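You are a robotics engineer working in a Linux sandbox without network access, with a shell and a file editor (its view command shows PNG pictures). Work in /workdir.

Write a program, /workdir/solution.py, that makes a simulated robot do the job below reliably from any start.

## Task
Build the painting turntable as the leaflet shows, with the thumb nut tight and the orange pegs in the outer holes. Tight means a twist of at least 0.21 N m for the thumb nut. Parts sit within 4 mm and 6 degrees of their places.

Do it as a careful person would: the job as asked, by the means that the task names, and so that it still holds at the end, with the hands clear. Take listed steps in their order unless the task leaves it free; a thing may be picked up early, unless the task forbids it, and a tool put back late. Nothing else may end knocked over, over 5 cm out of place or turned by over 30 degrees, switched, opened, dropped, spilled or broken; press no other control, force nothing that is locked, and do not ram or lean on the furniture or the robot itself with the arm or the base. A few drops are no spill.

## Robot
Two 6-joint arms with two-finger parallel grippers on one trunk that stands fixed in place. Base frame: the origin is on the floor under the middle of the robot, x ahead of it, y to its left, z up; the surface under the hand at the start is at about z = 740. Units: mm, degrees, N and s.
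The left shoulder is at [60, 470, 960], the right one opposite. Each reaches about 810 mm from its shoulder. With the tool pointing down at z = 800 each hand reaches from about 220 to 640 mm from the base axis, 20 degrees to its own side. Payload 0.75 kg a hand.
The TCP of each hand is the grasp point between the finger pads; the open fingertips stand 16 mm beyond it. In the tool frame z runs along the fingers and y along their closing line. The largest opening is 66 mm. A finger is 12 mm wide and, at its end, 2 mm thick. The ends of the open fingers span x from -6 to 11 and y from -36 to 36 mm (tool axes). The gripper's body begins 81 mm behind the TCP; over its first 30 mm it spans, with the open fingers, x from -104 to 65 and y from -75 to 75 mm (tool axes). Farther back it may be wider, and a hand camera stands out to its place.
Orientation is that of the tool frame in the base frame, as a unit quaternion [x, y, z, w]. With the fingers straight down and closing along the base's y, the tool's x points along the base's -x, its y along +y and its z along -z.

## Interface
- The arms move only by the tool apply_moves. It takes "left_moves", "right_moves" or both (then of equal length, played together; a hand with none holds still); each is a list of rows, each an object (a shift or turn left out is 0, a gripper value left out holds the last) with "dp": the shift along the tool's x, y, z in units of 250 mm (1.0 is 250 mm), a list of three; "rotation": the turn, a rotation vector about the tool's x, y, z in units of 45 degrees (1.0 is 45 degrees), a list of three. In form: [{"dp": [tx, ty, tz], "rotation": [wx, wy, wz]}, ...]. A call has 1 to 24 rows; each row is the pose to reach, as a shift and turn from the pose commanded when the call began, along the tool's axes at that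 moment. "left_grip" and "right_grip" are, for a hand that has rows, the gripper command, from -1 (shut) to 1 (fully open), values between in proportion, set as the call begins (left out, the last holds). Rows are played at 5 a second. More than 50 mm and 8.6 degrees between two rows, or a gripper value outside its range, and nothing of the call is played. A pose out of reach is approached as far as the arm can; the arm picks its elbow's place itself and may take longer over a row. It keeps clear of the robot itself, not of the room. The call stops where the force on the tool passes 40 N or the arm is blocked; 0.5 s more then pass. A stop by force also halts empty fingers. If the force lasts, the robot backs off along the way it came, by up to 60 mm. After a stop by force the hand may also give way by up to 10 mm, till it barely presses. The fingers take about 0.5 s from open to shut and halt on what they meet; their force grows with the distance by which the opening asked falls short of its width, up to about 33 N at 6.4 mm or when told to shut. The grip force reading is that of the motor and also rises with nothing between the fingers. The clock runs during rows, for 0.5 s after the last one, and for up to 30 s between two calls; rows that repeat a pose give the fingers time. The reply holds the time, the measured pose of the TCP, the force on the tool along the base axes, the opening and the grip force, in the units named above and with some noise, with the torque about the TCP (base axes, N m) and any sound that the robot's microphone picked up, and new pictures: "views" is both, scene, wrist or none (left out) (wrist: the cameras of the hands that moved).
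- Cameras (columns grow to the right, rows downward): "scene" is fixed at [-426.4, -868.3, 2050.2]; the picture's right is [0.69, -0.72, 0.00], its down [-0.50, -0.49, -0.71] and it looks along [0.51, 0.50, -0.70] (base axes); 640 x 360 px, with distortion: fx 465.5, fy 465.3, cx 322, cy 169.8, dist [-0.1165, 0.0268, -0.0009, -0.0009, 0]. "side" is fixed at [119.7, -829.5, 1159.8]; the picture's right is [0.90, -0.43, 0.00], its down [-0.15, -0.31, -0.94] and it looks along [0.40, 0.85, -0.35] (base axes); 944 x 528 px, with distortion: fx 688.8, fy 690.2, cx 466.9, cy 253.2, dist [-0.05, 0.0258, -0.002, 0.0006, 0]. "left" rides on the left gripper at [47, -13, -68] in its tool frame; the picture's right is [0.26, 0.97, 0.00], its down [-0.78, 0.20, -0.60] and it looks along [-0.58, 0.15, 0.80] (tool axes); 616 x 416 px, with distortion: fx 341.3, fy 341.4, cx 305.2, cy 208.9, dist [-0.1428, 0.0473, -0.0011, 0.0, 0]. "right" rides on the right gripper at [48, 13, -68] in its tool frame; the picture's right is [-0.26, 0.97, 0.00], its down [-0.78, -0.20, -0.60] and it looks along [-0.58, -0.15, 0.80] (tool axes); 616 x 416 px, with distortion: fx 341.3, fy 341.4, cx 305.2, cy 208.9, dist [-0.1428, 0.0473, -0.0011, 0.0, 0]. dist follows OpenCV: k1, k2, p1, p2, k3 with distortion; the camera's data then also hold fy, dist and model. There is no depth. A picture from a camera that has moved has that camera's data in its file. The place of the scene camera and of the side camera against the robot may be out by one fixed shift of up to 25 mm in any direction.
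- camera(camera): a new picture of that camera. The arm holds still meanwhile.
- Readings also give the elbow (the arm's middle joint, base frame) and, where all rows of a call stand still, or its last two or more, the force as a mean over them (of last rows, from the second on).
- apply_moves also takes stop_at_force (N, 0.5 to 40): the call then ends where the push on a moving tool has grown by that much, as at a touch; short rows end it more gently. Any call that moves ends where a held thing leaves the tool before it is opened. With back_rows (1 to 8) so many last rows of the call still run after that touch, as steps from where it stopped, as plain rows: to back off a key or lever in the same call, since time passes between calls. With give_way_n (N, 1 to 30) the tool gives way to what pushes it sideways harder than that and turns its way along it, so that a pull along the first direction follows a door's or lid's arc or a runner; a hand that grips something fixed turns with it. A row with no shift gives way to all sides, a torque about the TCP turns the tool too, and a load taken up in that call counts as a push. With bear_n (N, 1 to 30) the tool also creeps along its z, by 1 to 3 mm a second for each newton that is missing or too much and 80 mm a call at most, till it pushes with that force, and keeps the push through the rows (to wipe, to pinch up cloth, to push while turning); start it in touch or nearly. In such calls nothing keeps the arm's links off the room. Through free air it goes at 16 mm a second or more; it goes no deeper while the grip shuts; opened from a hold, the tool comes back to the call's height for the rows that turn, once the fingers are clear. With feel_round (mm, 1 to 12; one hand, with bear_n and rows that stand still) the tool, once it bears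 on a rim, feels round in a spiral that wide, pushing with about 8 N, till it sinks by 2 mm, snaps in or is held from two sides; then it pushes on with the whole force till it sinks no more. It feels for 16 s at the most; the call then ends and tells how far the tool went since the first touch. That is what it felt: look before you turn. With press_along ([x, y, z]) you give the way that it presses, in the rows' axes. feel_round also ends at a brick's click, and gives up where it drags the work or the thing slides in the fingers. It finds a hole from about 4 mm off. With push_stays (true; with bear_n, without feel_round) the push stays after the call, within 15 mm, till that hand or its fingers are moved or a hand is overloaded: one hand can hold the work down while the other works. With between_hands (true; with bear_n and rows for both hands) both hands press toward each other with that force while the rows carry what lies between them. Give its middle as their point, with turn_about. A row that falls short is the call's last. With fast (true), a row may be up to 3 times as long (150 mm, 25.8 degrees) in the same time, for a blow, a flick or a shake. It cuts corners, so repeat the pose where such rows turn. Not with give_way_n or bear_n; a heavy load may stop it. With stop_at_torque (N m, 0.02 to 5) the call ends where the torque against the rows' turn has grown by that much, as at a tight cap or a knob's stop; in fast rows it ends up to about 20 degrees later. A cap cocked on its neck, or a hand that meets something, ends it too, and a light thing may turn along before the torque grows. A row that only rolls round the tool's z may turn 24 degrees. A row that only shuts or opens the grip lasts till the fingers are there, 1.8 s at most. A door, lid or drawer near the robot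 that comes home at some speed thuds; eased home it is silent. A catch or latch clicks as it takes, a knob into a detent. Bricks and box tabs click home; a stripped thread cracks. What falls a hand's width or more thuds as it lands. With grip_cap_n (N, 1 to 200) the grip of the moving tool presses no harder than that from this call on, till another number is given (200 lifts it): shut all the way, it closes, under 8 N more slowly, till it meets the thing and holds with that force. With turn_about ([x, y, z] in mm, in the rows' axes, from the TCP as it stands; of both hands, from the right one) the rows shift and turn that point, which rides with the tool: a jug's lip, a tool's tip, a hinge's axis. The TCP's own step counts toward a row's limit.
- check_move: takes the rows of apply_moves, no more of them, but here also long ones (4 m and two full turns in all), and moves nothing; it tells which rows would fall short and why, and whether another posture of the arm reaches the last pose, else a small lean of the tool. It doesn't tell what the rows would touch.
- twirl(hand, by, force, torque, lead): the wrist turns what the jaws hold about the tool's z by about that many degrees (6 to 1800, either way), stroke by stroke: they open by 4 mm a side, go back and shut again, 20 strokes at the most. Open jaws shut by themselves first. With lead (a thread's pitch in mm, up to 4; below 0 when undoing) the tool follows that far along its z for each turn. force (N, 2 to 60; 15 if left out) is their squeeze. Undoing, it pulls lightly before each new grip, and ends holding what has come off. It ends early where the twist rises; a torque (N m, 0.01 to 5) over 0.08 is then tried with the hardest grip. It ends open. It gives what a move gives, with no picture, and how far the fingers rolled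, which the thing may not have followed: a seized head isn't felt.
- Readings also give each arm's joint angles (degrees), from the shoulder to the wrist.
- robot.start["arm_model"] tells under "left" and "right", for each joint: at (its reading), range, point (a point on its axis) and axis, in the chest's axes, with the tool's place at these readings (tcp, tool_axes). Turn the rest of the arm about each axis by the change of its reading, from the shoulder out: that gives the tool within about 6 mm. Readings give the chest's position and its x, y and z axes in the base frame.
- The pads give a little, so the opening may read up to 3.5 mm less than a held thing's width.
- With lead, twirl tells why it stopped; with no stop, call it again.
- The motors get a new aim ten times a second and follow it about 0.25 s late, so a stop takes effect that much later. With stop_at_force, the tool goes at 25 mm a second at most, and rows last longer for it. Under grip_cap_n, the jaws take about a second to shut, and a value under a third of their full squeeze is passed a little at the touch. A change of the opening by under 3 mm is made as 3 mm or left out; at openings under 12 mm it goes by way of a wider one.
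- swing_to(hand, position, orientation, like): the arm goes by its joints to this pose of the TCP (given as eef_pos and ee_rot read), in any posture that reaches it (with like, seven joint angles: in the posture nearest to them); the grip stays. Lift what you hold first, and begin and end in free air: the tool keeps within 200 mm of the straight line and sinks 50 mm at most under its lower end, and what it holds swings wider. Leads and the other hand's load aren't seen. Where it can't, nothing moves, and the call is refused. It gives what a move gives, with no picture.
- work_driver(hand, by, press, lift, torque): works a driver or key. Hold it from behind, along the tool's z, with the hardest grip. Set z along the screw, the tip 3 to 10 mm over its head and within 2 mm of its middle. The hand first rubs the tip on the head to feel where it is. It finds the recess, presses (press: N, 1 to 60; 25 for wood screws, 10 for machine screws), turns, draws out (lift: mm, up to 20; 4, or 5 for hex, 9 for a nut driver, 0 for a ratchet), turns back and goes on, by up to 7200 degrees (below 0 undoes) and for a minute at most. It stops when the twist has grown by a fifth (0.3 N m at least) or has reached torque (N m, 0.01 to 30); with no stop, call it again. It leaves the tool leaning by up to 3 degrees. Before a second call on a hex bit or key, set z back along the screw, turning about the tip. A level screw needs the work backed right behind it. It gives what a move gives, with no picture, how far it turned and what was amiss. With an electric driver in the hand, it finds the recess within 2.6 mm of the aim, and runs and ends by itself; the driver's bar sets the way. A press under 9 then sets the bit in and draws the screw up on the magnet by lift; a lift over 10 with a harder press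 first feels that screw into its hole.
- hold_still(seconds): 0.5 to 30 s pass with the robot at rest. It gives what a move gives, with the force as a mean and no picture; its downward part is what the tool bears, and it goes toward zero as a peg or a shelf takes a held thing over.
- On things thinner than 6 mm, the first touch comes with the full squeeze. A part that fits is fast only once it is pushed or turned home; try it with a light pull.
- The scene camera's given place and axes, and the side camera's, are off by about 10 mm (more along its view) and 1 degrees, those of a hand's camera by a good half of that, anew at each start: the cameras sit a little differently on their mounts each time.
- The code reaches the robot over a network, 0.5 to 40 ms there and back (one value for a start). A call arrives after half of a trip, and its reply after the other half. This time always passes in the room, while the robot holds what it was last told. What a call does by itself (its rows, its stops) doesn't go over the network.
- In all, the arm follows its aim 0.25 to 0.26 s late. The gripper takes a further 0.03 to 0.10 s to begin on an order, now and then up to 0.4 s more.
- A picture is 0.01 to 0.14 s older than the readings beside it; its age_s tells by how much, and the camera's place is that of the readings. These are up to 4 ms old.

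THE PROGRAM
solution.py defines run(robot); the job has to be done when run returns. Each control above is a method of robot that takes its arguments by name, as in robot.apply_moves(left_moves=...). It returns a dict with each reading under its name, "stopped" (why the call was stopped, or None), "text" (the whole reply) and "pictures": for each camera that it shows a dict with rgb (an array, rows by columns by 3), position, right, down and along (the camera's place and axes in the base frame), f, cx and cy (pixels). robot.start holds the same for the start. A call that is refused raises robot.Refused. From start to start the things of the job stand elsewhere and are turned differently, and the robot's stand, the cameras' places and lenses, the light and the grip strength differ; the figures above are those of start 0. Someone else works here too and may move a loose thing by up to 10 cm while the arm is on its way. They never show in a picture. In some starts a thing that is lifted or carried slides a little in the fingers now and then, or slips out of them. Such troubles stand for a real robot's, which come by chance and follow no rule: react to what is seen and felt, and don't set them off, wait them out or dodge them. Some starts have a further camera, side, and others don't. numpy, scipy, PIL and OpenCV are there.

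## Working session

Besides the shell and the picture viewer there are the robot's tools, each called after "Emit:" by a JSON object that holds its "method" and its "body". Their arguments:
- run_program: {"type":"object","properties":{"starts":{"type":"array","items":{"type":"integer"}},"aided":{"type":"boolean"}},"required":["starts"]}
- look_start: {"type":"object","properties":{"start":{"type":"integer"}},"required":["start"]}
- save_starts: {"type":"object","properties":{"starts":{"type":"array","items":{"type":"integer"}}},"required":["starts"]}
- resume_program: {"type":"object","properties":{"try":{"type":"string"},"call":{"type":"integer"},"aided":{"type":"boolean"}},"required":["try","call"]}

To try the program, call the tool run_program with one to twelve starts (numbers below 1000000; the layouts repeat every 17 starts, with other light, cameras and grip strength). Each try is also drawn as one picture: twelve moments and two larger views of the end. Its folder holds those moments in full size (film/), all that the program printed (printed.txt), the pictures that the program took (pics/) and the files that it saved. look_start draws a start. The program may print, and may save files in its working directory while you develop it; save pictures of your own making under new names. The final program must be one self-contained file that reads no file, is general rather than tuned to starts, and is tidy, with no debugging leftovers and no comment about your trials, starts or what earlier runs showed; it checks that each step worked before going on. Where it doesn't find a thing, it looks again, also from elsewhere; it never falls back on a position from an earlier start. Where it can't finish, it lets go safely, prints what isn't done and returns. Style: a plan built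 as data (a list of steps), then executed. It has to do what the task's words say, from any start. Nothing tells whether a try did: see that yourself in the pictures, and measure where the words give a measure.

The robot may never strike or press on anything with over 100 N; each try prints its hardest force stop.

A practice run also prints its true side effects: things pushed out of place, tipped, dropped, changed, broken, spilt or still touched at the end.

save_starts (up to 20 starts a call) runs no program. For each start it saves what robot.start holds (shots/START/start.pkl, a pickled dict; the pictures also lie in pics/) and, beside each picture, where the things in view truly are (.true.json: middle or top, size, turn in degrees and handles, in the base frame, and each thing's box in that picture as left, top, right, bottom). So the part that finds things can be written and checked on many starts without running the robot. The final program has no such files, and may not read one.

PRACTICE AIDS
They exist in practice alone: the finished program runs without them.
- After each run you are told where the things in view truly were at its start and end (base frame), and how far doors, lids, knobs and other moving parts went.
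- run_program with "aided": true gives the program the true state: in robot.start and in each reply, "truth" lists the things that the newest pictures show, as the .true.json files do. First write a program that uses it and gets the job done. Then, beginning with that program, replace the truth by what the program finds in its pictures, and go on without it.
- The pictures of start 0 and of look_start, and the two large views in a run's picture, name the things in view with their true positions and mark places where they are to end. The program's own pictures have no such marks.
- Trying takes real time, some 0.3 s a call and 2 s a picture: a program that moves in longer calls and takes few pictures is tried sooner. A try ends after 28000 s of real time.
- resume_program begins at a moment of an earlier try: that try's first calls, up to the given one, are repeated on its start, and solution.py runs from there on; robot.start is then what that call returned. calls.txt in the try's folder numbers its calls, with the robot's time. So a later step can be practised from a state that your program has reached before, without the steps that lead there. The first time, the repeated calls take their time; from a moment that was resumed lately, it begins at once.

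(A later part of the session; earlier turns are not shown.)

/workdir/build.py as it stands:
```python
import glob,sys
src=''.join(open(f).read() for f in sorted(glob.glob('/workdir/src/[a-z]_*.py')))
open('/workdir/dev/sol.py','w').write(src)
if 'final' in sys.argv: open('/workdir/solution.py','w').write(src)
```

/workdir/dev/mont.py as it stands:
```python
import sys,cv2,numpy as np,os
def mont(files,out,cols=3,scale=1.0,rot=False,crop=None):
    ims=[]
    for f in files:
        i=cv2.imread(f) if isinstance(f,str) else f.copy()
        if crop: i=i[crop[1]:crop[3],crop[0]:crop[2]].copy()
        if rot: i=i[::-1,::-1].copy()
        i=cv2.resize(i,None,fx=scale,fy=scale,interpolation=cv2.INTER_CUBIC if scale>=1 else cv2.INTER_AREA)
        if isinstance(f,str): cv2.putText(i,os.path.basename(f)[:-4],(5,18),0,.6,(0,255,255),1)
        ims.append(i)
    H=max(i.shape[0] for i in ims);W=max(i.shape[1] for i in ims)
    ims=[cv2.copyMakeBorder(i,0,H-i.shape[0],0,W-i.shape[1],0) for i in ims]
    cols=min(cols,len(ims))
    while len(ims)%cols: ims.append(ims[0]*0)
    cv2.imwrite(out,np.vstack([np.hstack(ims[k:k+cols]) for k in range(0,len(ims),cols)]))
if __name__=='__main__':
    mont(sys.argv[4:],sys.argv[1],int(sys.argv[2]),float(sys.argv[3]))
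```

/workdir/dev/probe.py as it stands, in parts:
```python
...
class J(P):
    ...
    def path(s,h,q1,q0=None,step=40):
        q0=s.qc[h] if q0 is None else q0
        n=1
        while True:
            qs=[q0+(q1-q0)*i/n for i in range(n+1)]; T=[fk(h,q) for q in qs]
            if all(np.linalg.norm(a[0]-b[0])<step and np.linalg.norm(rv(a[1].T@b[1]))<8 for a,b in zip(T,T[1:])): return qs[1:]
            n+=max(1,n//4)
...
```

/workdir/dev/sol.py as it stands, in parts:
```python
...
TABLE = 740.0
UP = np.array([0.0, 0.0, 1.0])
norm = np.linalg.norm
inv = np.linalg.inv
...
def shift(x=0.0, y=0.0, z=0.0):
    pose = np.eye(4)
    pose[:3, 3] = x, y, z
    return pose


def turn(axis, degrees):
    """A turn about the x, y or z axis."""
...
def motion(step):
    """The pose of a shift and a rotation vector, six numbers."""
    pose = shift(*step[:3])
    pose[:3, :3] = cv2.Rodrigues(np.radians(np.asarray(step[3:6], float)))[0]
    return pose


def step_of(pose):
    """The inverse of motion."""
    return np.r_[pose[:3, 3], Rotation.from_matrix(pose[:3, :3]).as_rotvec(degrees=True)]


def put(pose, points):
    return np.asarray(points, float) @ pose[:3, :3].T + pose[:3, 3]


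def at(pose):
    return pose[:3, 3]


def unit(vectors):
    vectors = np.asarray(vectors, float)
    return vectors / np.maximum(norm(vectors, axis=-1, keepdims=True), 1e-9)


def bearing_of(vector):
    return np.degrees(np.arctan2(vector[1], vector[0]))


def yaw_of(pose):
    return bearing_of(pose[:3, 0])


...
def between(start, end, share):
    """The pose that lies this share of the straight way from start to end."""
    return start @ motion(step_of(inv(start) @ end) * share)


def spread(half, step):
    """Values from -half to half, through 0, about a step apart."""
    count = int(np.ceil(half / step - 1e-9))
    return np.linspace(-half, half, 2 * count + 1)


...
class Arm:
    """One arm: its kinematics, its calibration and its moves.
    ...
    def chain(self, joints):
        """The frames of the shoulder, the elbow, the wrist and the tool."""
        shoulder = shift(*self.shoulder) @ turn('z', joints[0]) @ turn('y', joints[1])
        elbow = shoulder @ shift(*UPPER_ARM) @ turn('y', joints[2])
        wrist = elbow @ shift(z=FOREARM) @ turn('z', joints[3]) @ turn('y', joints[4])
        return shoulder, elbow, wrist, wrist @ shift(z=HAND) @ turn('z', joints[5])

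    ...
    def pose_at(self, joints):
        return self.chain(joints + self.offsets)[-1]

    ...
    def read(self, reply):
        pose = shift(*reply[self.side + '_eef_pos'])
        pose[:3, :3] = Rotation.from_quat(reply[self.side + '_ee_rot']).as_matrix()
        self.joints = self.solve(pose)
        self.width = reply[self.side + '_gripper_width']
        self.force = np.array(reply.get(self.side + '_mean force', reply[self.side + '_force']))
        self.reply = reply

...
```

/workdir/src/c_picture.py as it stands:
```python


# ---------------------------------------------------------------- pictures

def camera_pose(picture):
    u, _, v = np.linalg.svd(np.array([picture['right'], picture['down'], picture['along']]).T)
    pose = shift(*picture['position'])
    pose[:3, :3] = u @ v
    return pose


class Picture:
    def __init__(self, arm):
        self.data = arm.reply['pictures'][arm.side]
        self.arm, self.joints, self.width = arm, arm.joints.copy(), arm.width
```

View /workdir/tmp/a.png

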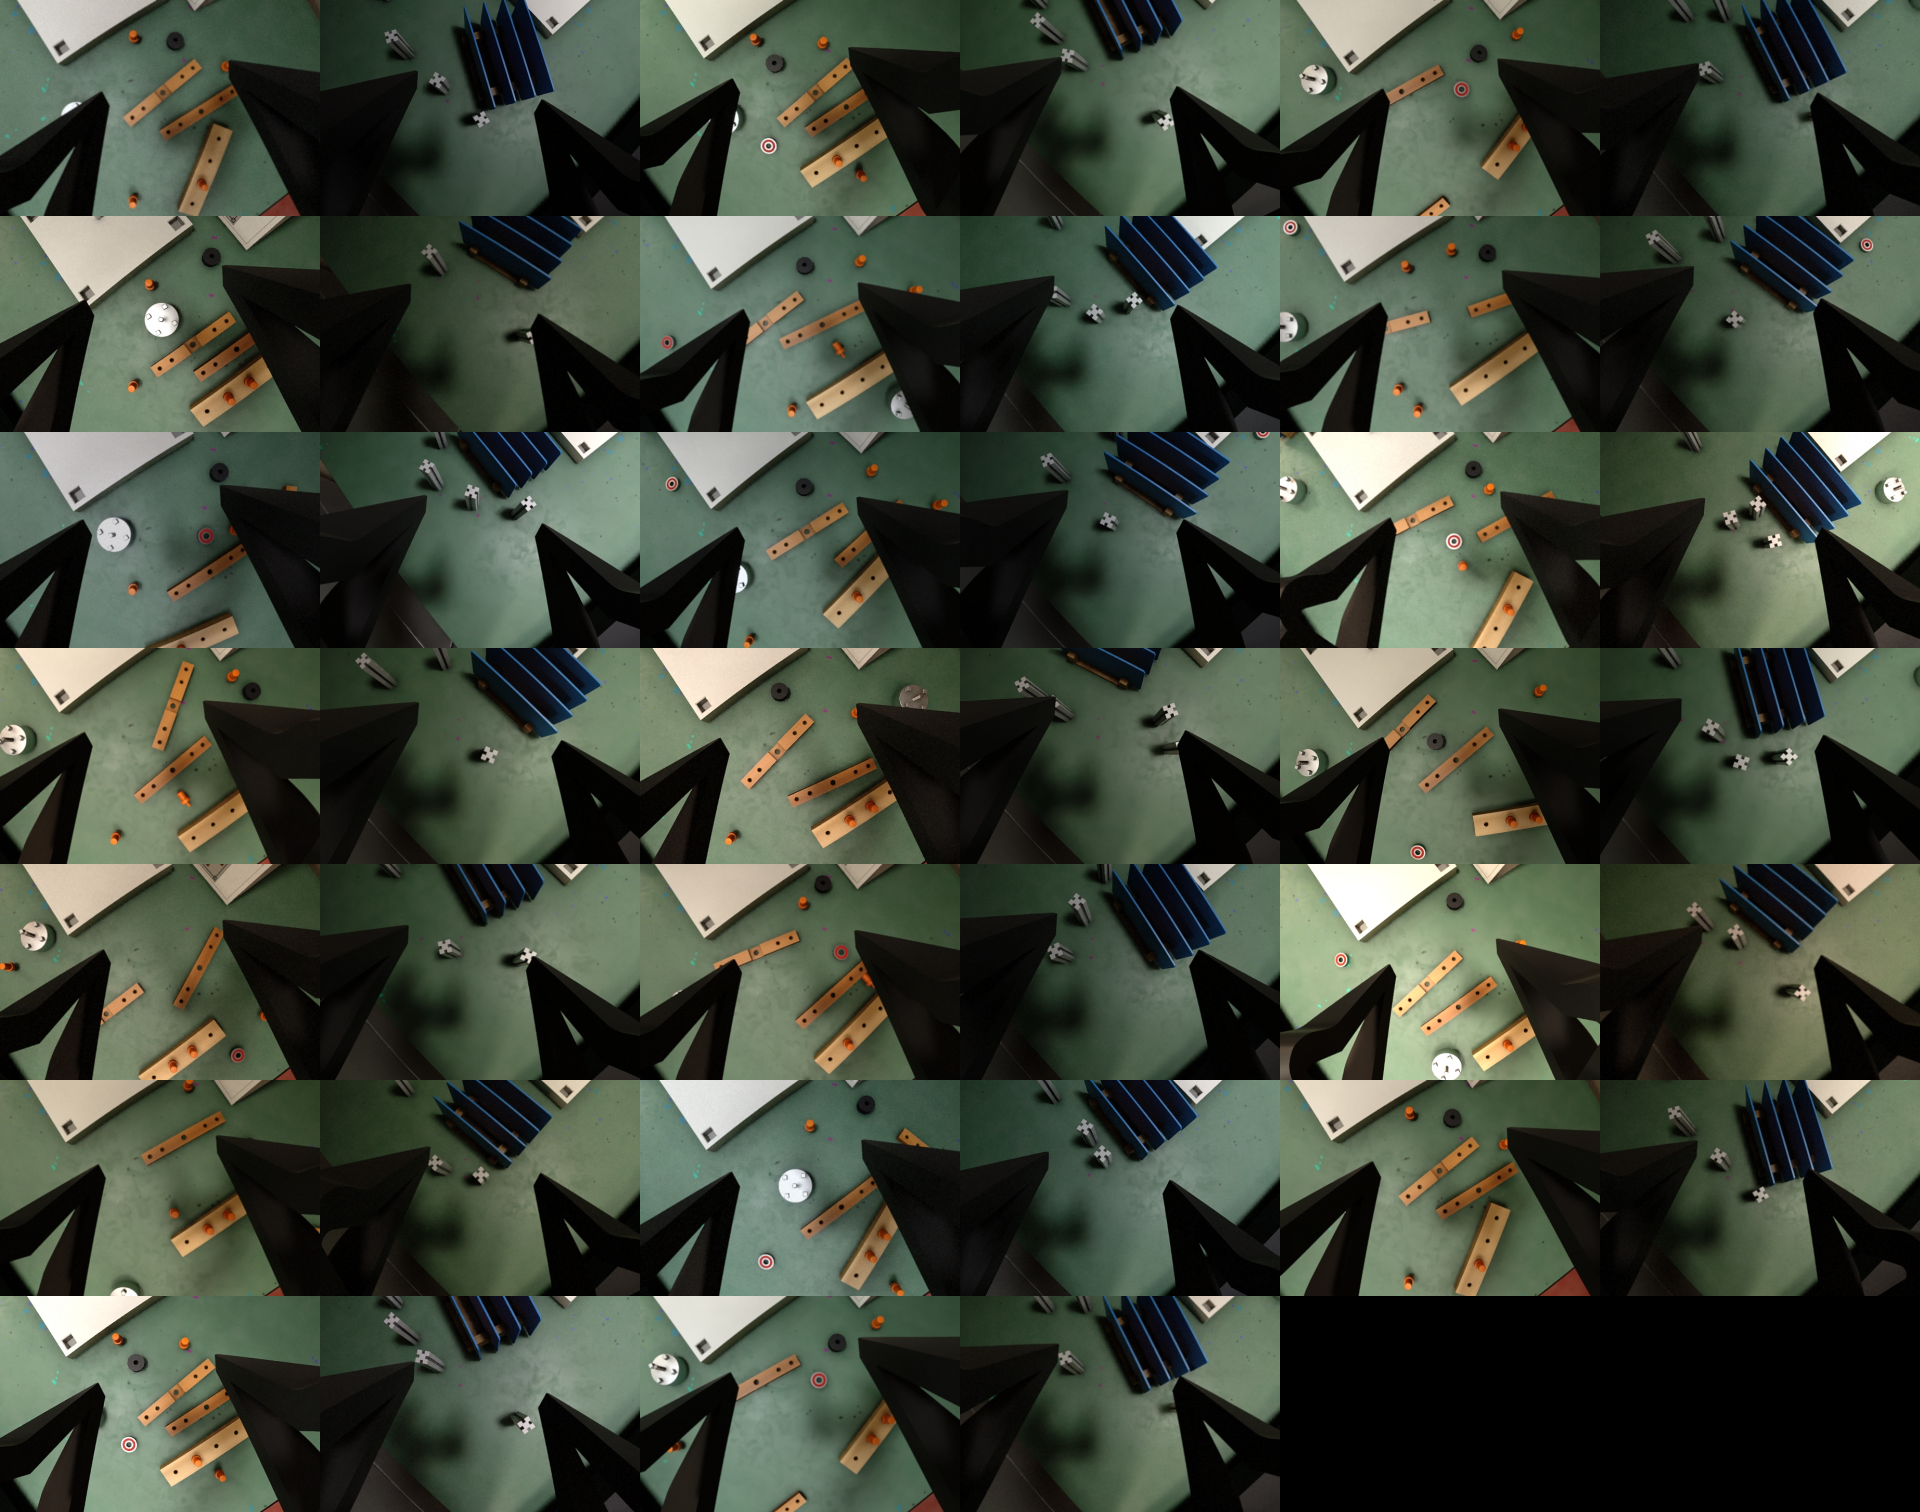

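```bash
cd /workdir; rm src/c_picture.py; cat > src/c_shapes.py <<'E'


# ---------------------------------------------------------------- shapes

MOST_FACES = 18


def solid(corners):
    """The face planes of a convex body, padded to one length."""
    planes = np.unique(ConvexHull(corners).equations.round(5), axis=0)
    return planes[np.arange(MOST_FACES) % len(planes)]


def cuboid(xs, ys, zs):
    return np.array(list(itertools.product(xs, ys, zs)), float)


def ring(radius, z, count, x=0.0, y=0.0):
    angles = np.arange(count) * 2 * np.pi / count
    return np.c_[x + radius * np.cos(angles), y + radius * np.sin(angles), np.full(count, z)]


def distance_to(solids, points):
    """For each point, about how far it lies outside the nearest of the solids."""
    return (solids[..., :3] @ points.T + solids[..., 3:]).max(1).min(0)


class Shape:
    """A rigid thing: convex solids, edges that a camera sees, and coloured spots."""

    def __init__(self, colour=None, spacing=2.0):
        self.colour, self.spacing = colour, spacing
        self.solids = np.zeros((0, MOST_FACES, 4))
        self.skin = np.zeros((0, 3))
        self.edges = np.zeros((0, 7))
        self.spots = np.zeros((0, 3))
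        self.drums = []

    def body(self, corners):
        self.solids = np.r_[self.solids, [solid(corners)]]
        self.skin = np.r_[self.skin, corners]

    def samples(self, a, b, weight):
        a, b = np.array(a, float), np.array(b, float)
        count = max(1, round(norm(b - a) / self.spacing))
        points = a + (b - a) * (np.arange(count)[:, None] + 0.5) / count
        return np.c_[points, np.tile(np.r_[unit(b - a), weight], (count, 1))]

    def line(self, a, b, weight=1.0):
        self.edges = np.r_[self.edges, self.samples(a, b, weight)]

    def loop(self, corners, weight=1.0):
        for a, b in zip(corners, np.roll(corners, -1, 0)):
            self.line(a, b, weight)

    def rectangle(self, xs, ys, z, weight=1.0):
        self.loop(cuboid(xs, ys, [z])[[0, 1, 3, 2]], weight)

    def circle(self, radius, z, x=0.0, y=0.0, weight=1.0):
        count = max(10, round(2 * np.pi * radius / self.spacing))
        tangents = np.cross(UP, ring(1, 0, count))
        self.edges = np.r_[self.edges, np.c_[ring(radius, z, count, x, y), tangents,
                                             np.full(count, weight)]]

    def block(self, xs, ys, zs, top=1.0, sides=0.5, bottom=0.5):
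        self.body(cuboid(xs, ys, zs))
        self.rectangle(xs, ys, zs[1], top)
        self.rectangle(xs, ys, zs[0], bottom)
        for x, y in itertools.product(xs, ys):
            self.line((x, y, zs[0]), (x, y, zs[1]), sides)

    def drum(self, radius, zs, top=1.0, sides=1.0, bottom=1.0):
        self.body(np.r_[ring(radius, zs[0], 16), ring(radius, zs[1], 16)])
        self.circle(radius, zs[1], weight=top)
        self.circle(radius, zs[0], weight=bottom)
        self.drums.append((radius, zs, sides))

    def paint(self, *points):
        self.spots = np.vstack([self.spots, *points])

    def outline(self, eye):
        """The edge samples as seen from the eye: point, direction and weight."""
        edges = [self.edges]
        for radius, zs, weight in self.drums:
            if norm(eye[:2]) > 1.5 * radius:
                half = np.degrees(np.arccos(radius / norm(eye[:2])))
                for angle in bearing_of(eye) + np.array([half, -half]):
                    ends = put(turn('z', angle), cuboid([radius], [0], zs))
                    edges.append(self.samples(*ends, weight))
        edges = np.vstack(edges)
        return edges[edges[:, 6] > 0]

    def solids_at(self, pose):
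        return self.solids @ inv(pose)

    def points_at(self, pose):
        return put(pose, np.r_[self.skin, self.edges[:, :3]])


BASE_HEIGHT, SOCKETS, PIN_HEIGHT = 24.0, 100.0, 29.0
HUB_BODY, HUB_HEIGHT = 22.0, 48.0
ARM_HEIGHT, OUTER_HOLE = 12.0, 72.0
PEG_PIN, PEG_COLLAR, PEG_HEIGHT = 10.0, 16.0, 33.0
NUT_HEIGHT = 14.0
POST_HEIGHT = 96.0
PANEL_HALF, PANEL_HEIGHT = 94.0, 80.0
STRIP_HEIGHT = 17.0


def base_shape():
    """Its origin is the middle of the top face; the other parts' is at the bottom."""
    shape = Shape(spacing=5.0)
    shape.block((-120, 120), (-120, 120), (-BASE_HEIGHT, 0), sides=0, bottom=0.2)
    for x, y in itertools.product((-SOCKETS, SOCKETS), repeat=2):
        shape.rectangle((x - 12, x + 12), (y - 12, y + 12), 0)
    shape.spacing = 2.0
    shape.drum(4.9, (0, PIN_HEIGHT - 3), top=0, bottom=0.5)
    return shape


def bearing_shape():
    shape = Shape('red')
    shape.drum(15, (0, 9), top=0.5, sides=0.2, bottom=0.2)
    shape.circle(12.5, 9)
    shape.circle(8, 9)
    shape.paint(ring(10.3, 9, 20))
    return shape


def hub_shape():
    shape = Shape('grey', 2.5)
    shape.drum(29, (0, HUB_BODY), sides=0.2, bottom=0.2)
    shape.spacing = 2.0
    shape.drum(4, (HUB_BODY, HUB_HEIGHT), top=0.3, sides=0.7, bottom=0.5)
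    for x, y in itertools.product((-16, 16), repeat=2):
        shape.block((x - 4, x + 4), (y - 4, y + 4), (HUB_BODY, HUB_BODY + 8), 0.6, 0.6, 0.6)
    shape.paint(ring(26, HUB_BODY, 20), ring(12, HUB_BODY, 8))
    return shape


def cross_arm_shape():
    """With its notch up."""
    shape = Shape('wood', 3.0)
    for sign in (-1, 1):
        xs = sorted((sign * 11.3, sign * 85))
        shape.block(xs, (-11, 11), (0, ARM_HEIGHT), top=0, sides=0.4, bottom=0)
        shape.line((sign * 11.3, -11, ARM_HEIGHT), (sign * 11.3, 11, ARM_HEIGHT), 0.6)
        for z in (0, ARM_HEIGHT):
            shape.line((sign * 85, -11, z), (sign * 85, 11, z))
            shape.circle(3.6, z, sign * 46, weight=0.8)
            shape.circle(3.6, z, sign * OUTER_HOLE, weight=0.8)
            shape.paint(cuboid(sign * np.array([18, 28, 36, 55, 63, 81]), (-7, 7), [z]))
        shape.line((-85, sign * 11, 0), (85, sign * 11, 0))
        for y in (-11, 11):
            shape.line((xs[0], y, ARM_HEIGHT), (xs[1], y, ARM_HEIGHT))
    shape.block((-11.3, 11.3), (-11, 11), (0, 6), top=0.4, sides=0, bottom=0)
    shape.circle(4.6, 0)
    shape.circle(4.6, 6, weight=0.6)
    return shape


def nut_shape():
    shape = Shape('black')
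    shape.drum(15, (0, NUT_HEIGHT), top=0.8)
    shape.circle(4.2, NUT_HEIGHT, weight=0.4)
    shape.circle(4.2, 0, weight=0.4)
    shape.paint(ring(11, NUT_HEIGHT, 14), ring(11, 0, 14), ring(15, NUT_HEIGHT / 2, 14))
    return shape


def peg_shape():
    shape = Shape('orange', 1.5)
    shape.drum(2.9, (0, PEG_PIN), top=0, sides=0.7, bottom=0.3)
    shape.drum(9, (PEG_PIN, PEG_COLLAR), top=0.7)
    shape.drum(6.5, (PEG_COLLAR, PEG_HEIGHT), bottom=0.3)
    shape.paint(ring(4, PEG_HEIGHT, 6), ring(9, 13, 10), ring(7.7, PEG_COLLAR, 8),
                ring(6.5, 21, 8), ring(6.5, 29, 8))
    return shape


def strip_shape():
    shape = Shape('wood', 4.0)
    shape.block((-95, 95), (-20, 20), (0, STRIP_HEIGHT))
    for x in (-67.5, -22.5, 22.5, 67.5):
        shape.circle(3.6, STRIP_HEIGHT, x, weight=0.5)
    shape.paint(cuboid(np.linspace(-88, 88, 9), (-15, 15), [STRIP_HEIGHT]))
    return shape


def post_shape():
    shape = Shape('grey', 1.8)
    shape.body(cuboid((-10, 10), (-10, 10), (0, POST_HEIGHT)))
    side = [(10, -10, 0), (10, -2.3, 0), (5, -2.3, 0), (5, 2.3, 0), (10, 2.3, 0)]
    section = np.vstack([put(turn('z', angle), side) for angle in (0, 90, 180, 270)])
    shape.loop(section + UP * POST_HEIGHT)
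    shape.loop(section, 0.6)
    shape.spacing = 5.0
    for x, y, _ in section[np.abs(section).max(1) > 9]:
        shape.line((x, y, 0), (x, y, POST_HEIGHT), 0.7)
    shape.paint(*[cuboid((-r, r), (-r, r), (0, POST_HEIGHT)) for r in (2, 5, 8)])
    return shape


def panel_shape():
    shape = Shape('blue', 4.0)
    shape.body(cuboid((-PANEL_HALF, PANEL_HALF), (-1.5, 1.5), (0, PANEL_HEIGHT)))
    for y in (-1.5, 1.5):
        for z, weight in ((0, 0.5), (PANEL_HEIGHT, 1.0)):
            shape.line((4 - PANEL_HALF, y, z), (PANEL_HALF - 4, y, z), weight)
        for x in (-PANEL_HALF, PANEL_HALF):
            shape.line((x, y, 4), (x, y, PANEL_HEIGHT - 4))
    shape.paint(cuboid(np.linspace(-88, 88, 9), (-1.5, 1.5), (20, 50, 75)))
    return shape


def finger_pieces(width, side):
    """The corners of the convex pieces of one finger, in the tool's axes."""
    sections = [((-2.5, 7.5), (-0.2, 1.3), 15.8), ((-10, 11.9), (1.8, 10.4), -5),
                ((-21, 18), (4.5, 23.5), -34), ((-30, 28), (6, 30), -50),
                ((-22, 22), (6, 30), -76)]
    slices = [cuboid(xs, side * (np.array(ys) + width / 2), [z]) for xs, ys, z in sections]
    return [np.r_[a, b] for a, b in zip(slices, slices[1:])]


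def fingertips_shape(width):
    shape = Shape(spacing=1.2)
    for side in (-1, 1):
        outline = np.array([(-13.4, 2.9, -15), (-2.4, -0.2, 15.8), (7.5, -0.2, 15.8),
                            (7.5, 1.2, 15.8), (11.7, 10.3, -5)])
        outline[:, 1] = side * (outline[:, 1] + width / 2)
        for a, b, weight in zip(outline, outline[1:], (0.3, 2.0, 0.0, 0.6)):
            shape.line(a, b, weight)
    return shape


def hand_shape(width):
    """The fingers, the rail, both camera housings and the wrist."""
    shape = Shape(spacing=7.0)
    pieces = finger_pieces(width, -1) + finger_pieces(width, 1)
    pieces += [cuboid((-24, 24), (-77, 77), (-100, -76)), cuboid((20, 65), (-24, 24), (-95, -72)),
               cuboid((-118, -40), (-26, 26), (-140, -97)), cuboid((-40, 40), (-40, 40), (-230, -100))]
    for corners in pieces:
        shape.body(corners)
        for i, j in itertools.combinations(range(8), 2):
            if np.sum(np.abs(corners[i] - corners[j]) > 1e-6) == 1:
                shape.line(corners[i], corners[j])
    return shape


BASE, BEARING, HUB, CROSS_ARM = base_shape(), bearing_shape(), hub_shape(), cross_arm_shape()
NUT, PEG, STRIP, POST, PANEL = nut_shape(), peg_shape(), strip_shape(), post_shape(), panel_shape()
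NO_SOLIDS = np.zeros((0, MOST_FACES, 4))
E
cat > src/d_picture.py <<'E'


# ---------------------------------------------------------------- pictures

COLOUR_MIX = np.array([[0.33, 0.34, 0.33], [0.8, -0.8, 0.0], [0.0, -0.6, 0.6]], np.float32)


def camera_pose(picture):
    u, _, v = np.linalg.svd(np.array([picture['right'], picture['down'], picture['along']]).T)
    pose = shift(*picture['position'])
    pose[:3, :3] = u @ v
    return pose


def sample(image, pixels):
    """The image at these pixels, given as rows by columns by 2; 0 outside it."""
    pixels = np.asarray(pixels, np.float32)
    return cv2.remap(image, pixels[..., 0], pixels[..., 1], cv2.INTER_LINEAR)


def ramp(values, low, high):
    return np.clip((values - low) / (high - low), 0, 1)


class Picture:
    """A picture of a hand camera, with the arm's state when it was taken."""

    def __init__(self, arm):
        data = arm.reply['pictures'][arm.side]
        self.arm, self.joints, self.width = arm, arm.joints.copy(), arm.width
        self.rgb = np.ascontiguousarray(data['rgb'])
        self.focal = np.array([data['f'], data.get('fy', data['f'])])
        self.centre = np.array([data['cx'], data['cy']])
        self.distortion = data.get('dist', np.zeros(5))
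        self.place()

    def place(self, hide_fingers=True):
        """Sets the camera's pose and the fingers' mask from the calibration."""
        self.tool = self.arm.pose_at(self.joints)
        self.pose = self.tool @ self.arm.mount
        self.maps = {}
        free = np.ones(self.rgb.shape[:2], np.uint8)
        if hide_fingers:
            for side in (-1, 1):
                for corners in finger_pieces(self.width, side)[:3]:
                    pixels = self.project(put(self.tool, corners), reach=1.1)
                    cv2.fillConvexPoly(free, cv2.convexHull(pixels.round().astype(np.int32)), 0)
        self.free = cv2.erode(free, np.ones((5, 5)), borderValue=0)

    def project(self, points, reach=2.0):
        local = (points - at(self.pose)) @ self.pose[:3, :3]
        flat = local[..., :2] / np.maximum(local[..., 2:], 3.0)
        x, y = flat[..., 0], flat[..., 1]
        k1, k2, p1, p2, _ = self.distortion
        r = np.minimum(x * x + y * y, reach)
        skew = np.stack([2 * p1 * x * y + p2 * (r + 2 * x * x),
                         2 * p2 * x * y + p1 * (r + 2 * y * y)], -1)
        flat = flat * (1 + k1 * r + k2 * r * r)[..., None] + skew * (r < reach)[..., None]
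        return flat * self.focal + self.centre

    def scale(self, point):
        """Pixels to the mm at this point."""
        return self.focal[0] / max(norm(point - at(self.pose)), 30.0)

    def in_view(self, points):
        return sample(self.free, self.project(points)[None])[0] > 0

    def unblocked(self, points, solids):
        """Whether the camera's ray to each point misses all the solids."""
        if not len(solids):
            return np.ones(len(points), bool)
        eye = at(self.pose)
        outside = (solids[..., :3] @ eye + solids[..., 3] + 0.3)[..., None]
        slope = solids[..., :3] @ (points - eye).T
        share = -outside / np.where(np.abs(slope) < 1e-9, 1e-9, slope)
        enters = np.where(slope < 0, share, 0).max(1)
        leaves = np.where(slope >= 0, share, 1).min(1)
        return ~(enters < np.minimum(leaves, 1)).any(0)

    def cached(self, key, make):
        if key not in self.maps:
            self.maps[key] = make()
        return self.maps[key]

    def forget(self):
        self.maps = {}

    def mixed(self):
        return self.cached('mixed', lambda: cv2.GaussianBlur(
            self.rgb.astype(np.float32) @ COLOUR_MIX.T, (0, 0), 0.6))

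    def grain(self, blur):
        """How clear an edge is at each pixel, times (cos, sin) of twice its direction."""
        def sharp():
            mixed = self.mixed()
            level = 8 * (mixed[..., :1] + 25)
            gx = cv2.Sobel(mixed, -1, 1, 0) / level
            gy = cv2.Sobel(mixed, -1, 0, 1) / level
            total = np.ones(3, np.float32)
            xx, yy, xy = (gx * gx) @ total, (gy * gy) @ total, (gx * gy) @ total
            return np.dstack([xx - yy, 2 * xy]) * (self.free / (xx + yy + 0.05 ** 2))[..., None]

        def wide():
            return cv2.GaussianBlur(self.cached('grain', sharp), (0, 0), blur) * (0.8 + 0.4 * blur)
        return self.cached(('grain', blur), wide)

    def colour(self, name):
        return np.zeros(self.rgb.shape[:2], np.float32)

    def edge_near(self, pixels, normals, reach):
        """How far along each normal the best edge lies, and whether there is one."""
        steps = np.arange(-reach - 1.5, reach + 1.6, 0.5)
        lines = pixels[:, None] + steps[:, None] * normals[:, None]
        along = normals[:, None, ::-1] * (1, -1)
        profile = sum(sample(self.mixed(), lines + k * along) for k in (-1, 0, 1)) / 3
        change = norm(profile[:, 4:] - profile[:, :-4], axis=2)
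        clear = (change / (profile[:, 2:-2, 0] + 25))[:, 1:-1]
        before, here, after = change[:, :-2], change[:, 1:-1], change[:, 2:]
        peak = (here >= before) & (here > after) & (here > 5) & (clear > 0.06)
        peak &= sample(self.free, lines[:, 3:-3]) > 0
        steps = steps[3:-3]
        merit = peak * np.sqrt(np.minimum(clear, 0.6)) * np.exp(-(steps / reach) ** 2)
        best = np.arange(len(pixels)), merit.argmax(1)
        bend = np.minimum(before[best] - 2 * here[best] + after[best], -1e-6)
        return steps[best[1]] + 0.25 * (before[best] - after[best]) / bend, merit[best] > 0


class Sight:
    """What one picture can show of a shape at a pose, and how that shifts with the pose."""

    def __init__(self, picture, shape, pose, others=NO_SOLIDS):
        self.picture, self.shape = picture, shape
        edges = shape.outline(put(inv(pose), at(picture.pose)))
        points = put(pose, np.r_[edges[:, :3], shape.spots])
        seen = picture.unblocked(points, shape.solids_at(pose))
        self.whole = edges[seen[:len(edges)], 6].sum()
        seen &= picture.in_view(points)
        if seen.any():
            seen[seen] = picture.unblocked(points[seen], others)
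        self.edges, self.spots = edges[seen[:len(edges)]], shape.spots[seen[len(edges):]]
        self.weights = self.edges[:, 6]

    def trace(self, points, pose, pivot):
        """The points' pixels, and their change with a small step in the pivot's axes."""
        points = put(pose, points)
        moved = self.picture.project(points + 0.1 * np.r_[[[0, 0, 0]], pivot[:3, :3].T][:, None])
        slopes = (moved[1:] - moved[0]).transpose(1, 2, 0) / 0.1
        turns = np.radians(np.cross(put(inv(pivot), points)[:, None], slopes))
        return moved[0], np.concatenate([slopes, turns], 2)

    def trace_edges(self, pose, pivot):
        pixels, slopes = self.trace(self.edges[:, :3], pose, pivot)
        along = np.einsum('nij,nj->ni', slopes[..., :3], self.edges[:, 3:6] @ (inv(pivot) @ pose)[:3, :3].T)
        return pixels, unit(along[:, ::-1] * (1, -1)), slopes


@dataclass
class Fit:
    pose: np.ndarray
    match: float          # the share of the visible edges that were found where expected
    seen: float           # the share of the edges that the best picture could show
    tint: float           # how well the spots have the shape's colour
    certainty: np.ndarray  # the information matrix of a step in the pivot's axes

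    def good(self, match=0.5, seen=0.2, tint=0.4):
        return self.match >= match and self.seen >= seen and self.tint >= tint


def grid(**halves):
    """Steps on a grid; each named axis has its half range and spacing."""
    axes = [spread(*halves[name]) if name in halves else [0.0]
            for name in ('x', 'y', 'z', 'rx', 'ry', 'rz')]
    return np.array(list(itertools.product(*axes)))


def seek(shape, poses, pictures, steps, fineness, others=NO_SOLIDS, pivot=None):
    """The best of the poses, each tried with all the small steps, and its score."""
    best = -np.inf, poses[0]
    for pose in poses:
        frame = shift(*at(pose)) if pivot is None else pivot
        lines, spots, weight, count = np.zeros(len(steps)), np.zeros(len(steps)), 5.0, 1.0
        for picture in pictures:
            sight = Sight(picture, shape, pose, others)
            if len(sight.edges) < 5:
                continue
            blur = 2.0 ** np.clip(round(np.log2(0.6 * fineness * picture.scale(at(pose)))), 0, 3)
            pixels, normals, slopes = sight.trace_edges(pose, frame)
            wanted = np.c_[normals[:, 0] ** 2 - normals[:, 1] ** 2, 2 * normals.prod(1)]
            grain = sample(picture.grain(blur), pixels + np.tensordot(steps, slopes, (1, 2)))
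            lines += np.minimum((grain * wanted).sum(2), 0.8) @ sight.weights
            weight += sight.weights.sum()
            if len(sight.spots):
                pixels, slopes = sight.trace(sight.spots, pose, frame)
                spots += sample(picture.colour(shape.colour),
                                pixels + np.tensordot(steps, slopes, (1, 2))).sum(1)
                count += len(pixels)
        scores = lines / weight + 0.5 * spots / count
        if scores.max() > best[0]:
            best = scores.max(), frame @ motion(steps[scores.argmax()]) @ inv(frame) @ pose
    return best[1], best[0]


def refine(views, pose, doubt, others=NO_SOLIDS, pivot=None, reach=2.0):
    """Draws a pose onto the edges in the views, which are pairs of picture and shape.

    doubt is how far the pose may be out along and about the pivot's axes; reach is
    how far, in mm, the edges are first looked for.
    """
    pivot = shift(*at(pose)) if pivot is None else pivot
    prior, step, start = np.diag(1 / np.square(doubt)), np.zeros(6), pose
    for share in (1.0, 0.7, 0.5, 0.3, 0.0, 0.0):
        if share in (1.0, 0.3):
            sights = [Sight(picture, shape, pose, others) for picture, shape in views]
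            sights = [sight for sight in sights if len(sight.edges) >= 5]
        if not sights:
            return Fit(start, 0.0, 0.0, 0.0, np.zeros((6, 6)))
        found = []
        for sight in sights:
            pixels, normals, slopes = sight.trace_edges(pose, pivot)
            span = round(max(2.0, share * reach * sight.picture.scale(at(pivot))))
            offsets, there = sight.picture.edge_near(pixels, normals, span)
            found.append(np.c_[np.einsum('ni,nij->nj', normals, slopes), offsets,
                               there * sight.weights, np.full(len(pixels), 0.4 * span)])
        rows, offsets, weights, width = np.split(np.vstack(found), [6, 7, 8], 1)
        change = np.zeros(6)
        for _ in range(4):
            misses = offsets - rows @ change[:, None]
            weighted = rows * weights / (1 + (misses / width) ** 2) ** 2
            certainty = weighted.T @ rows
            change = np.linalg.solve(certainty + prior, weighted.T @ offsets[:, 0] - prior @ step)
        step += change
        pose = pivot @ motion(step) @ inv(pivot) @ start
    tints = [sample(s.picture.colour(s.shape.colour), s.picture.project(put(pose, s.spots))[None])[0]
             for s in sights if len(s.spots)]
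    return Fit(pose, weights[np.abs(misses) < 1.2].sum() / sum(s.weights.sum() for s in sights),
               max(s.weights.sum() / s.whole for s in sights),
               np.concatenate(tints).mean() if tints else 1.0, certainty)
E
cat > src/e_calibration.py <<'E'


# ---------------------------------------------------------------- calibration

def carried(pose):
    """Takes a small step in a frame at this pose to the same step in the outer axes."""
    turned = pose[:3, :3]
    lever = np.radians(np.cross(at(pose), turned.T).T)
    return np.block([[turned, lever], [np.zeros((3, 3)), turned]])


class Calibration:
    """Finds each joint's offset and each camera's mount from the fingers and the base."""

    JOINT_DOUBT = [1.2, 1.0, 1.0, 2.5, 2.5, 2.5]
    MOUNT_DOUBT = [7.0, 7.0, 7.0, 0.8, 0.8, 0.8]
    BASE_DOUBT = [60.0, 60.0, 2.0, 6.0]
    STRAY = np.array([0.35, 0.35, 0.35, 0.06, 0.06, 0.06])

    def __init__(self, arms):
        self.arms = arms
        self.given = [arm.mount.copy() for arm in arms]
        self.values = np.zeros(12 * len(arms))
        self.doubts = np.tile(self.JOINT_DOUBT + self.MOUNT_DOUBT, len(arms))
        self.places = []
        self.sightings = {}

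    def new_place(self, pose):
        """The base stands somewhere else from now on."""
        self.places.append(shift(*pose[:2, 3], TABLE + BASE_HEIGHT) @ turn('z', yaw_of(pose)))
        self.values = np.r_[self.values, np.zeros(4)]
        self.doubts = np.r_[self.doubts, self.BASE_DOUBT]

    def base(self, place=-1, values=None):
        values = (self.values if values is None else values)[12 * len(self.arms):].reshape(-1, 4)
        return shift(*values[place, :3]) @ self.places[place] @ turn('z', values[place, 3])

    def note(self, key, picture, place, fit, stray):
        """Keeps where the camera was against the base (or the fingers: place None)."""
        to_camera = carried(inv(picture.pose) @ fit.pose)
        spread_ = to_camera @ inv(fit.certainty + 1e-3 * np.eye(6)) @ to_camera.T
        weight = np.linalg.cholesky(inv(spread_ + np.diag(stray ** 2))).T
        self.sightings[key] = (self.arms.index(picture.arm), picture.joints, place,
                               inv(picture.pose) @ fit.pose, weight)

    def see_fingers(self, pictures):
        arm = pictures[0].arm
        for picture in pictures:
            picture.place(hide_fingers=False)
            picture.pose = arm.mount.copy()
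        pose = np.eye(4)
        if arm.side not in self.sightings:
            shape, first = fingertips_shape(pictures[0].width), pictures[:1]
            for half, fineness in ((21.0, 1.5), (3.0, 0.5)):
                steps = grid(x=(half, fineness), y=(half, fineness))
                depths = [shift(z=z) @ pose for z in spread(half, 2 * fineness)]
                pose, _ = seek(shape, depths, first, steps, fineness, pivot=np.eye(4))
        views = [(picture, fingertips_shape(picture.width)) for picture in pictures]
        fit = refine(views, pose, [3, 3, 3, 1, 0.5, 1.5], pivot=pose, reach=1.5)
        if fit.match > 0.5:
            self.note(arm.side, pictures[0], None, fit, np.array([0.1, 0.1, 0.1, 0.05, 0.05, 0.05]))
            self.solve()
        for picture in pictures:
            picture.place()
        return fit.match > 0.5

    def see_base(self, picture, swing):
        """Fits the base, which may seem to be out by this many degrees."""
        picture.place()
        pose = self.base()
        while swing > 0.5:
            fineness = max(swing / 12, 0.2)
            steps = grid(rx=(swing, fineness), ry=(swing, fineness))
            middle = shift(*at(pose))
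            depths = [between(middle, shift(*at(picture.pose)), share) @ inv(middle) @ pose @ turn('z', yaw)
                      for share in spread(swing / 250, 0.02) for yaw in spread(swing / 2, 2.0)]
            pose, _ = seek(BASE, depths, [picture], steps, 5 * fineness, pivot=picture.pose)
            doubt = [10, 10, 10, swing / 2, swing / 2, swing / 2]
            pose = refine([(picture, BASE)], pose, doubt, pivot=pose, reach=10 * fineness).pose
            swing /= 4
        fit = refine([(picture, BASE)], pose, [5, 5, 5, 2, 2, 2], pivot=pose, reach=2.5)
        picture.forget()
        self.sightings.pop(id(picture), None)
        if fit.good(0.6, 0.25):
            self.note(id(picture), picture, len(self.places) - 1, fit, self.STRAY)
            self.solve()
        return fit

    def misses(self, values):
        result = []
        for index, joints, place, seen, weight in self.sightings.values():
            own = values[12 * index:12 * index + 12]
            camera = self.given[index] @ motion(own[6:])
            if place is not None:
                tool = self.arms[index].chain(joints + own[:6])[-1]
                camera = inv(self.base(place, values)) @ tool @ camera
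            result.append(weight @ step_of(seen @ camera))
        return np.array(result)

    def solve(self):
        for _ in range(2):
            misses = self.misses(self.values)
            slopes = np.stack([(self.misses(self.values + 0.01 * nudge) - misses) / 0.01
                               for nudge in np.eye(len(self.values))], 2)
            change = np.zeros(len(self.values))
            for tolerance in (1e6, 100, 30, 10, 4, 4):
                trust = 1 / (1 + np.square(misses + slopes @ change).mean(1) / tolerance)
                normal = np.einsum('n,nij,nik->jk', trust, slopes, slopes) + np.diag(self.doubts ** -2)
                pull = np.einsum('n,nij,ni->j', trust, slopes, misses) + self.values / self.doubts ** 2
                change = -np.linalg.solve(normal, pull)
            self.values = self.values + change
        for arm, given, own in zip(self.arms, self.given, np.split(self.values, [12, 24])):
            arm.offsets, arm.mount = own[:6], given @ motion(own[6:])
E
cat > dev/dbg.py <<'E'
import os
os.environ.setdefault('OMP_NUM_THREADS','1'); os.environ.setdefault('OPENBLAS_NUM_THREADS','1')
import sys,pickle,glob,time
from sol import *
from mont import mont
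cv2.setNumThreads(1)
np.set_printoptions(suppress=True,precision=2,linewidth=200)
def bgr(p,g=.6): return np.ascontiguousarray((255*(p.rgb[...,::-1]/255.)**g).astype('u1'))
def draw(im,p,shape,pose,col=(0,0,255),others=NO_SOLIDS,s=1,o=(0,0)):
    si=Sight(p,shape,pose,others)
    for u in p.project(put(pose,si.edges[:,:3])):
        u=(u-o+.5)*s-.5; cv2.circle(im,(int(u[0]*16),int(u[1]*16)),10 if s==1 else 18,col,-1,cv2.LINE_AA,4)
    return im
def maskline(im,p):
    cv2.drawContours(im,cv2.findContours(p.free,1,2)[0],-1,(255,255,0),1); return im
def crop(p,shape,pose,size=300,others=NO_SOLIDS,pad=1.25,text='',dots=True,centre=None,half=None):
    u=p.project(shape.points_at(pose)); u=np.clip(u,0,[616,416]); c=(u.min(0)+u.max(0))/2; h=max(np.ptp(u,axis=0).max()/2*pad,15)
    if centre is not None: c=p.project(np.array(centre,float)); h=half*p.scale(np.array(centre,float))
    s=size/2/h; o=c-h; M=np.array([[s,0,(-o[0]+.5)*s-.5],[0,s,(-o[1]+.5)*s-.5]]); im=cv2.warpAffine(bgr(p),M,(size,size),flags=cv2.INTER_CUBIC)
    if dots: draw(im,p,shape,pose,others=others,s=s+1e-6,o=o)
    cv2.putText(im,text,(2,12),0,.42,(0,255,255),1); return im
DATA={int(f.split('start')[1].split('/')[0]):f for f in sorted(glob.glob('/workdir/runs/01[012]_*/data.pkl'))}
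def load(n):
    st,out=pickle.load(open(DATA[n],'rb'))
    class R: start=st
    A={s:Arm(R,s) for s in('right','left')}; P=[]
    for s,t,r in out:
        A[s].read(r); p=Picture(A[s]); p.tag=t; p.truth=r.get('truth',[]); P.append(p)
    return A,P
E
cat > tmp/t1.py <<'E'
import sys; sys.path.insert(0,'/workdir/dev')
from dbg import *
for n in map(int,sys.argv[1:]) if sys.argv[1:] else DATA:
    t0=time.time(); A,P=load(n); C=Calibration(list(A.values())); C.new_place(shift(550,0,764)); ims=[]; M=[]
    for a in A.values():
        L=[p for p in P if p.arm is a and p.tag!='survey']
        ok=C.see_fingers([L[0],L[3]])
        for k,p in enumerate([p for p in L if p.tag=='cal']):
            f=C.see_base(p,(14,8,6,6,4,4,3,3,3)[k]); M.append(f.match); ims.append(maskline(draw(bgr(p),p,BASE,f.pose if 0 else C.base()) if p.place() is None else 0,p))
        ok2=C.see_fingers(L)
    print(n,'%.1fs'%(time.time()-t0),ok,ok2,(np.array(M)*100).astype(int),'rms',np.sqrt((C.misses(C.values)**2).mean(1)).max().round(2),np.sqrt((C.misses(C.values)**2).mean()).round(2),at(C.base()),yaw_of(C.base()).round(1)); print('   ',C.values[:24].round(1))
    pickle.dump({s:(a.offsets,a.mount) for s,a in A.items()}|{'base':C.base()},open(f'tmp/cal_{n}.pkl','wb'))
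mont(ims[:4]+ims[9:13]+[maskline(bgr(P[3],.4),P[3]),maskline(bgr(P[20],.4),P[20]),maskline(bgr(P[5],.4),P[5]),maskline(bgr(P[22],.4),P[22])],'tmp/a.png',4,.75)
E
python3 build.py; python3 tmp/t1.py 17 20 31
```

```text
17 19.2s True True [89 84 86 84 88 82 82 86 87 89 88 93 85 96 88 85 94 87] rms 1.58 1.04 [560.21  23.15 768.3 ] 0.8
    [ 1.6 -0.1  0.3 -2.8 -2.2 -2.7 -3.6 -1.8  5.1 -0.5 -0.4  0.2  1.6 -0.1 -0.4 -3.1  2.   0.3 -1.2 -4.7  1.9  0.3  0.2  0.4]
20 19.7s True True [72 89 90 89 97 90 85 94 87 83 85 85 87 90 83 82 81 86] rms 7.84 1.97 [558.6  -36.88 768.22] -1.0
    [-1.3  0.2 -0.4  1.1  2.8  2.5  2.1  2.5 12.5  0.5  0.7 -0.  -1.2  0.2 -0.1  1.1 -1.8 -0.8  2.9 -3.3  4.9  0.4  0.   0.2]
31 17.7s True True [90 81 90 88 86 85 86 82 85 86 88 88 82 91 83 79 86 86] rms 1.76 0.97 [559.13  11.9  767.53] -1.0
    [ -2.   -0.4   0.6   2.6   2.5  -0.8  -3.3  -4.7 -14.    0.1   0.3   0.3  -0.4  -0.3   0.5  -1.4  -2.2  -0.7  -0.6  -0.1  -1.5  -0.    0.1  -0.1]
```

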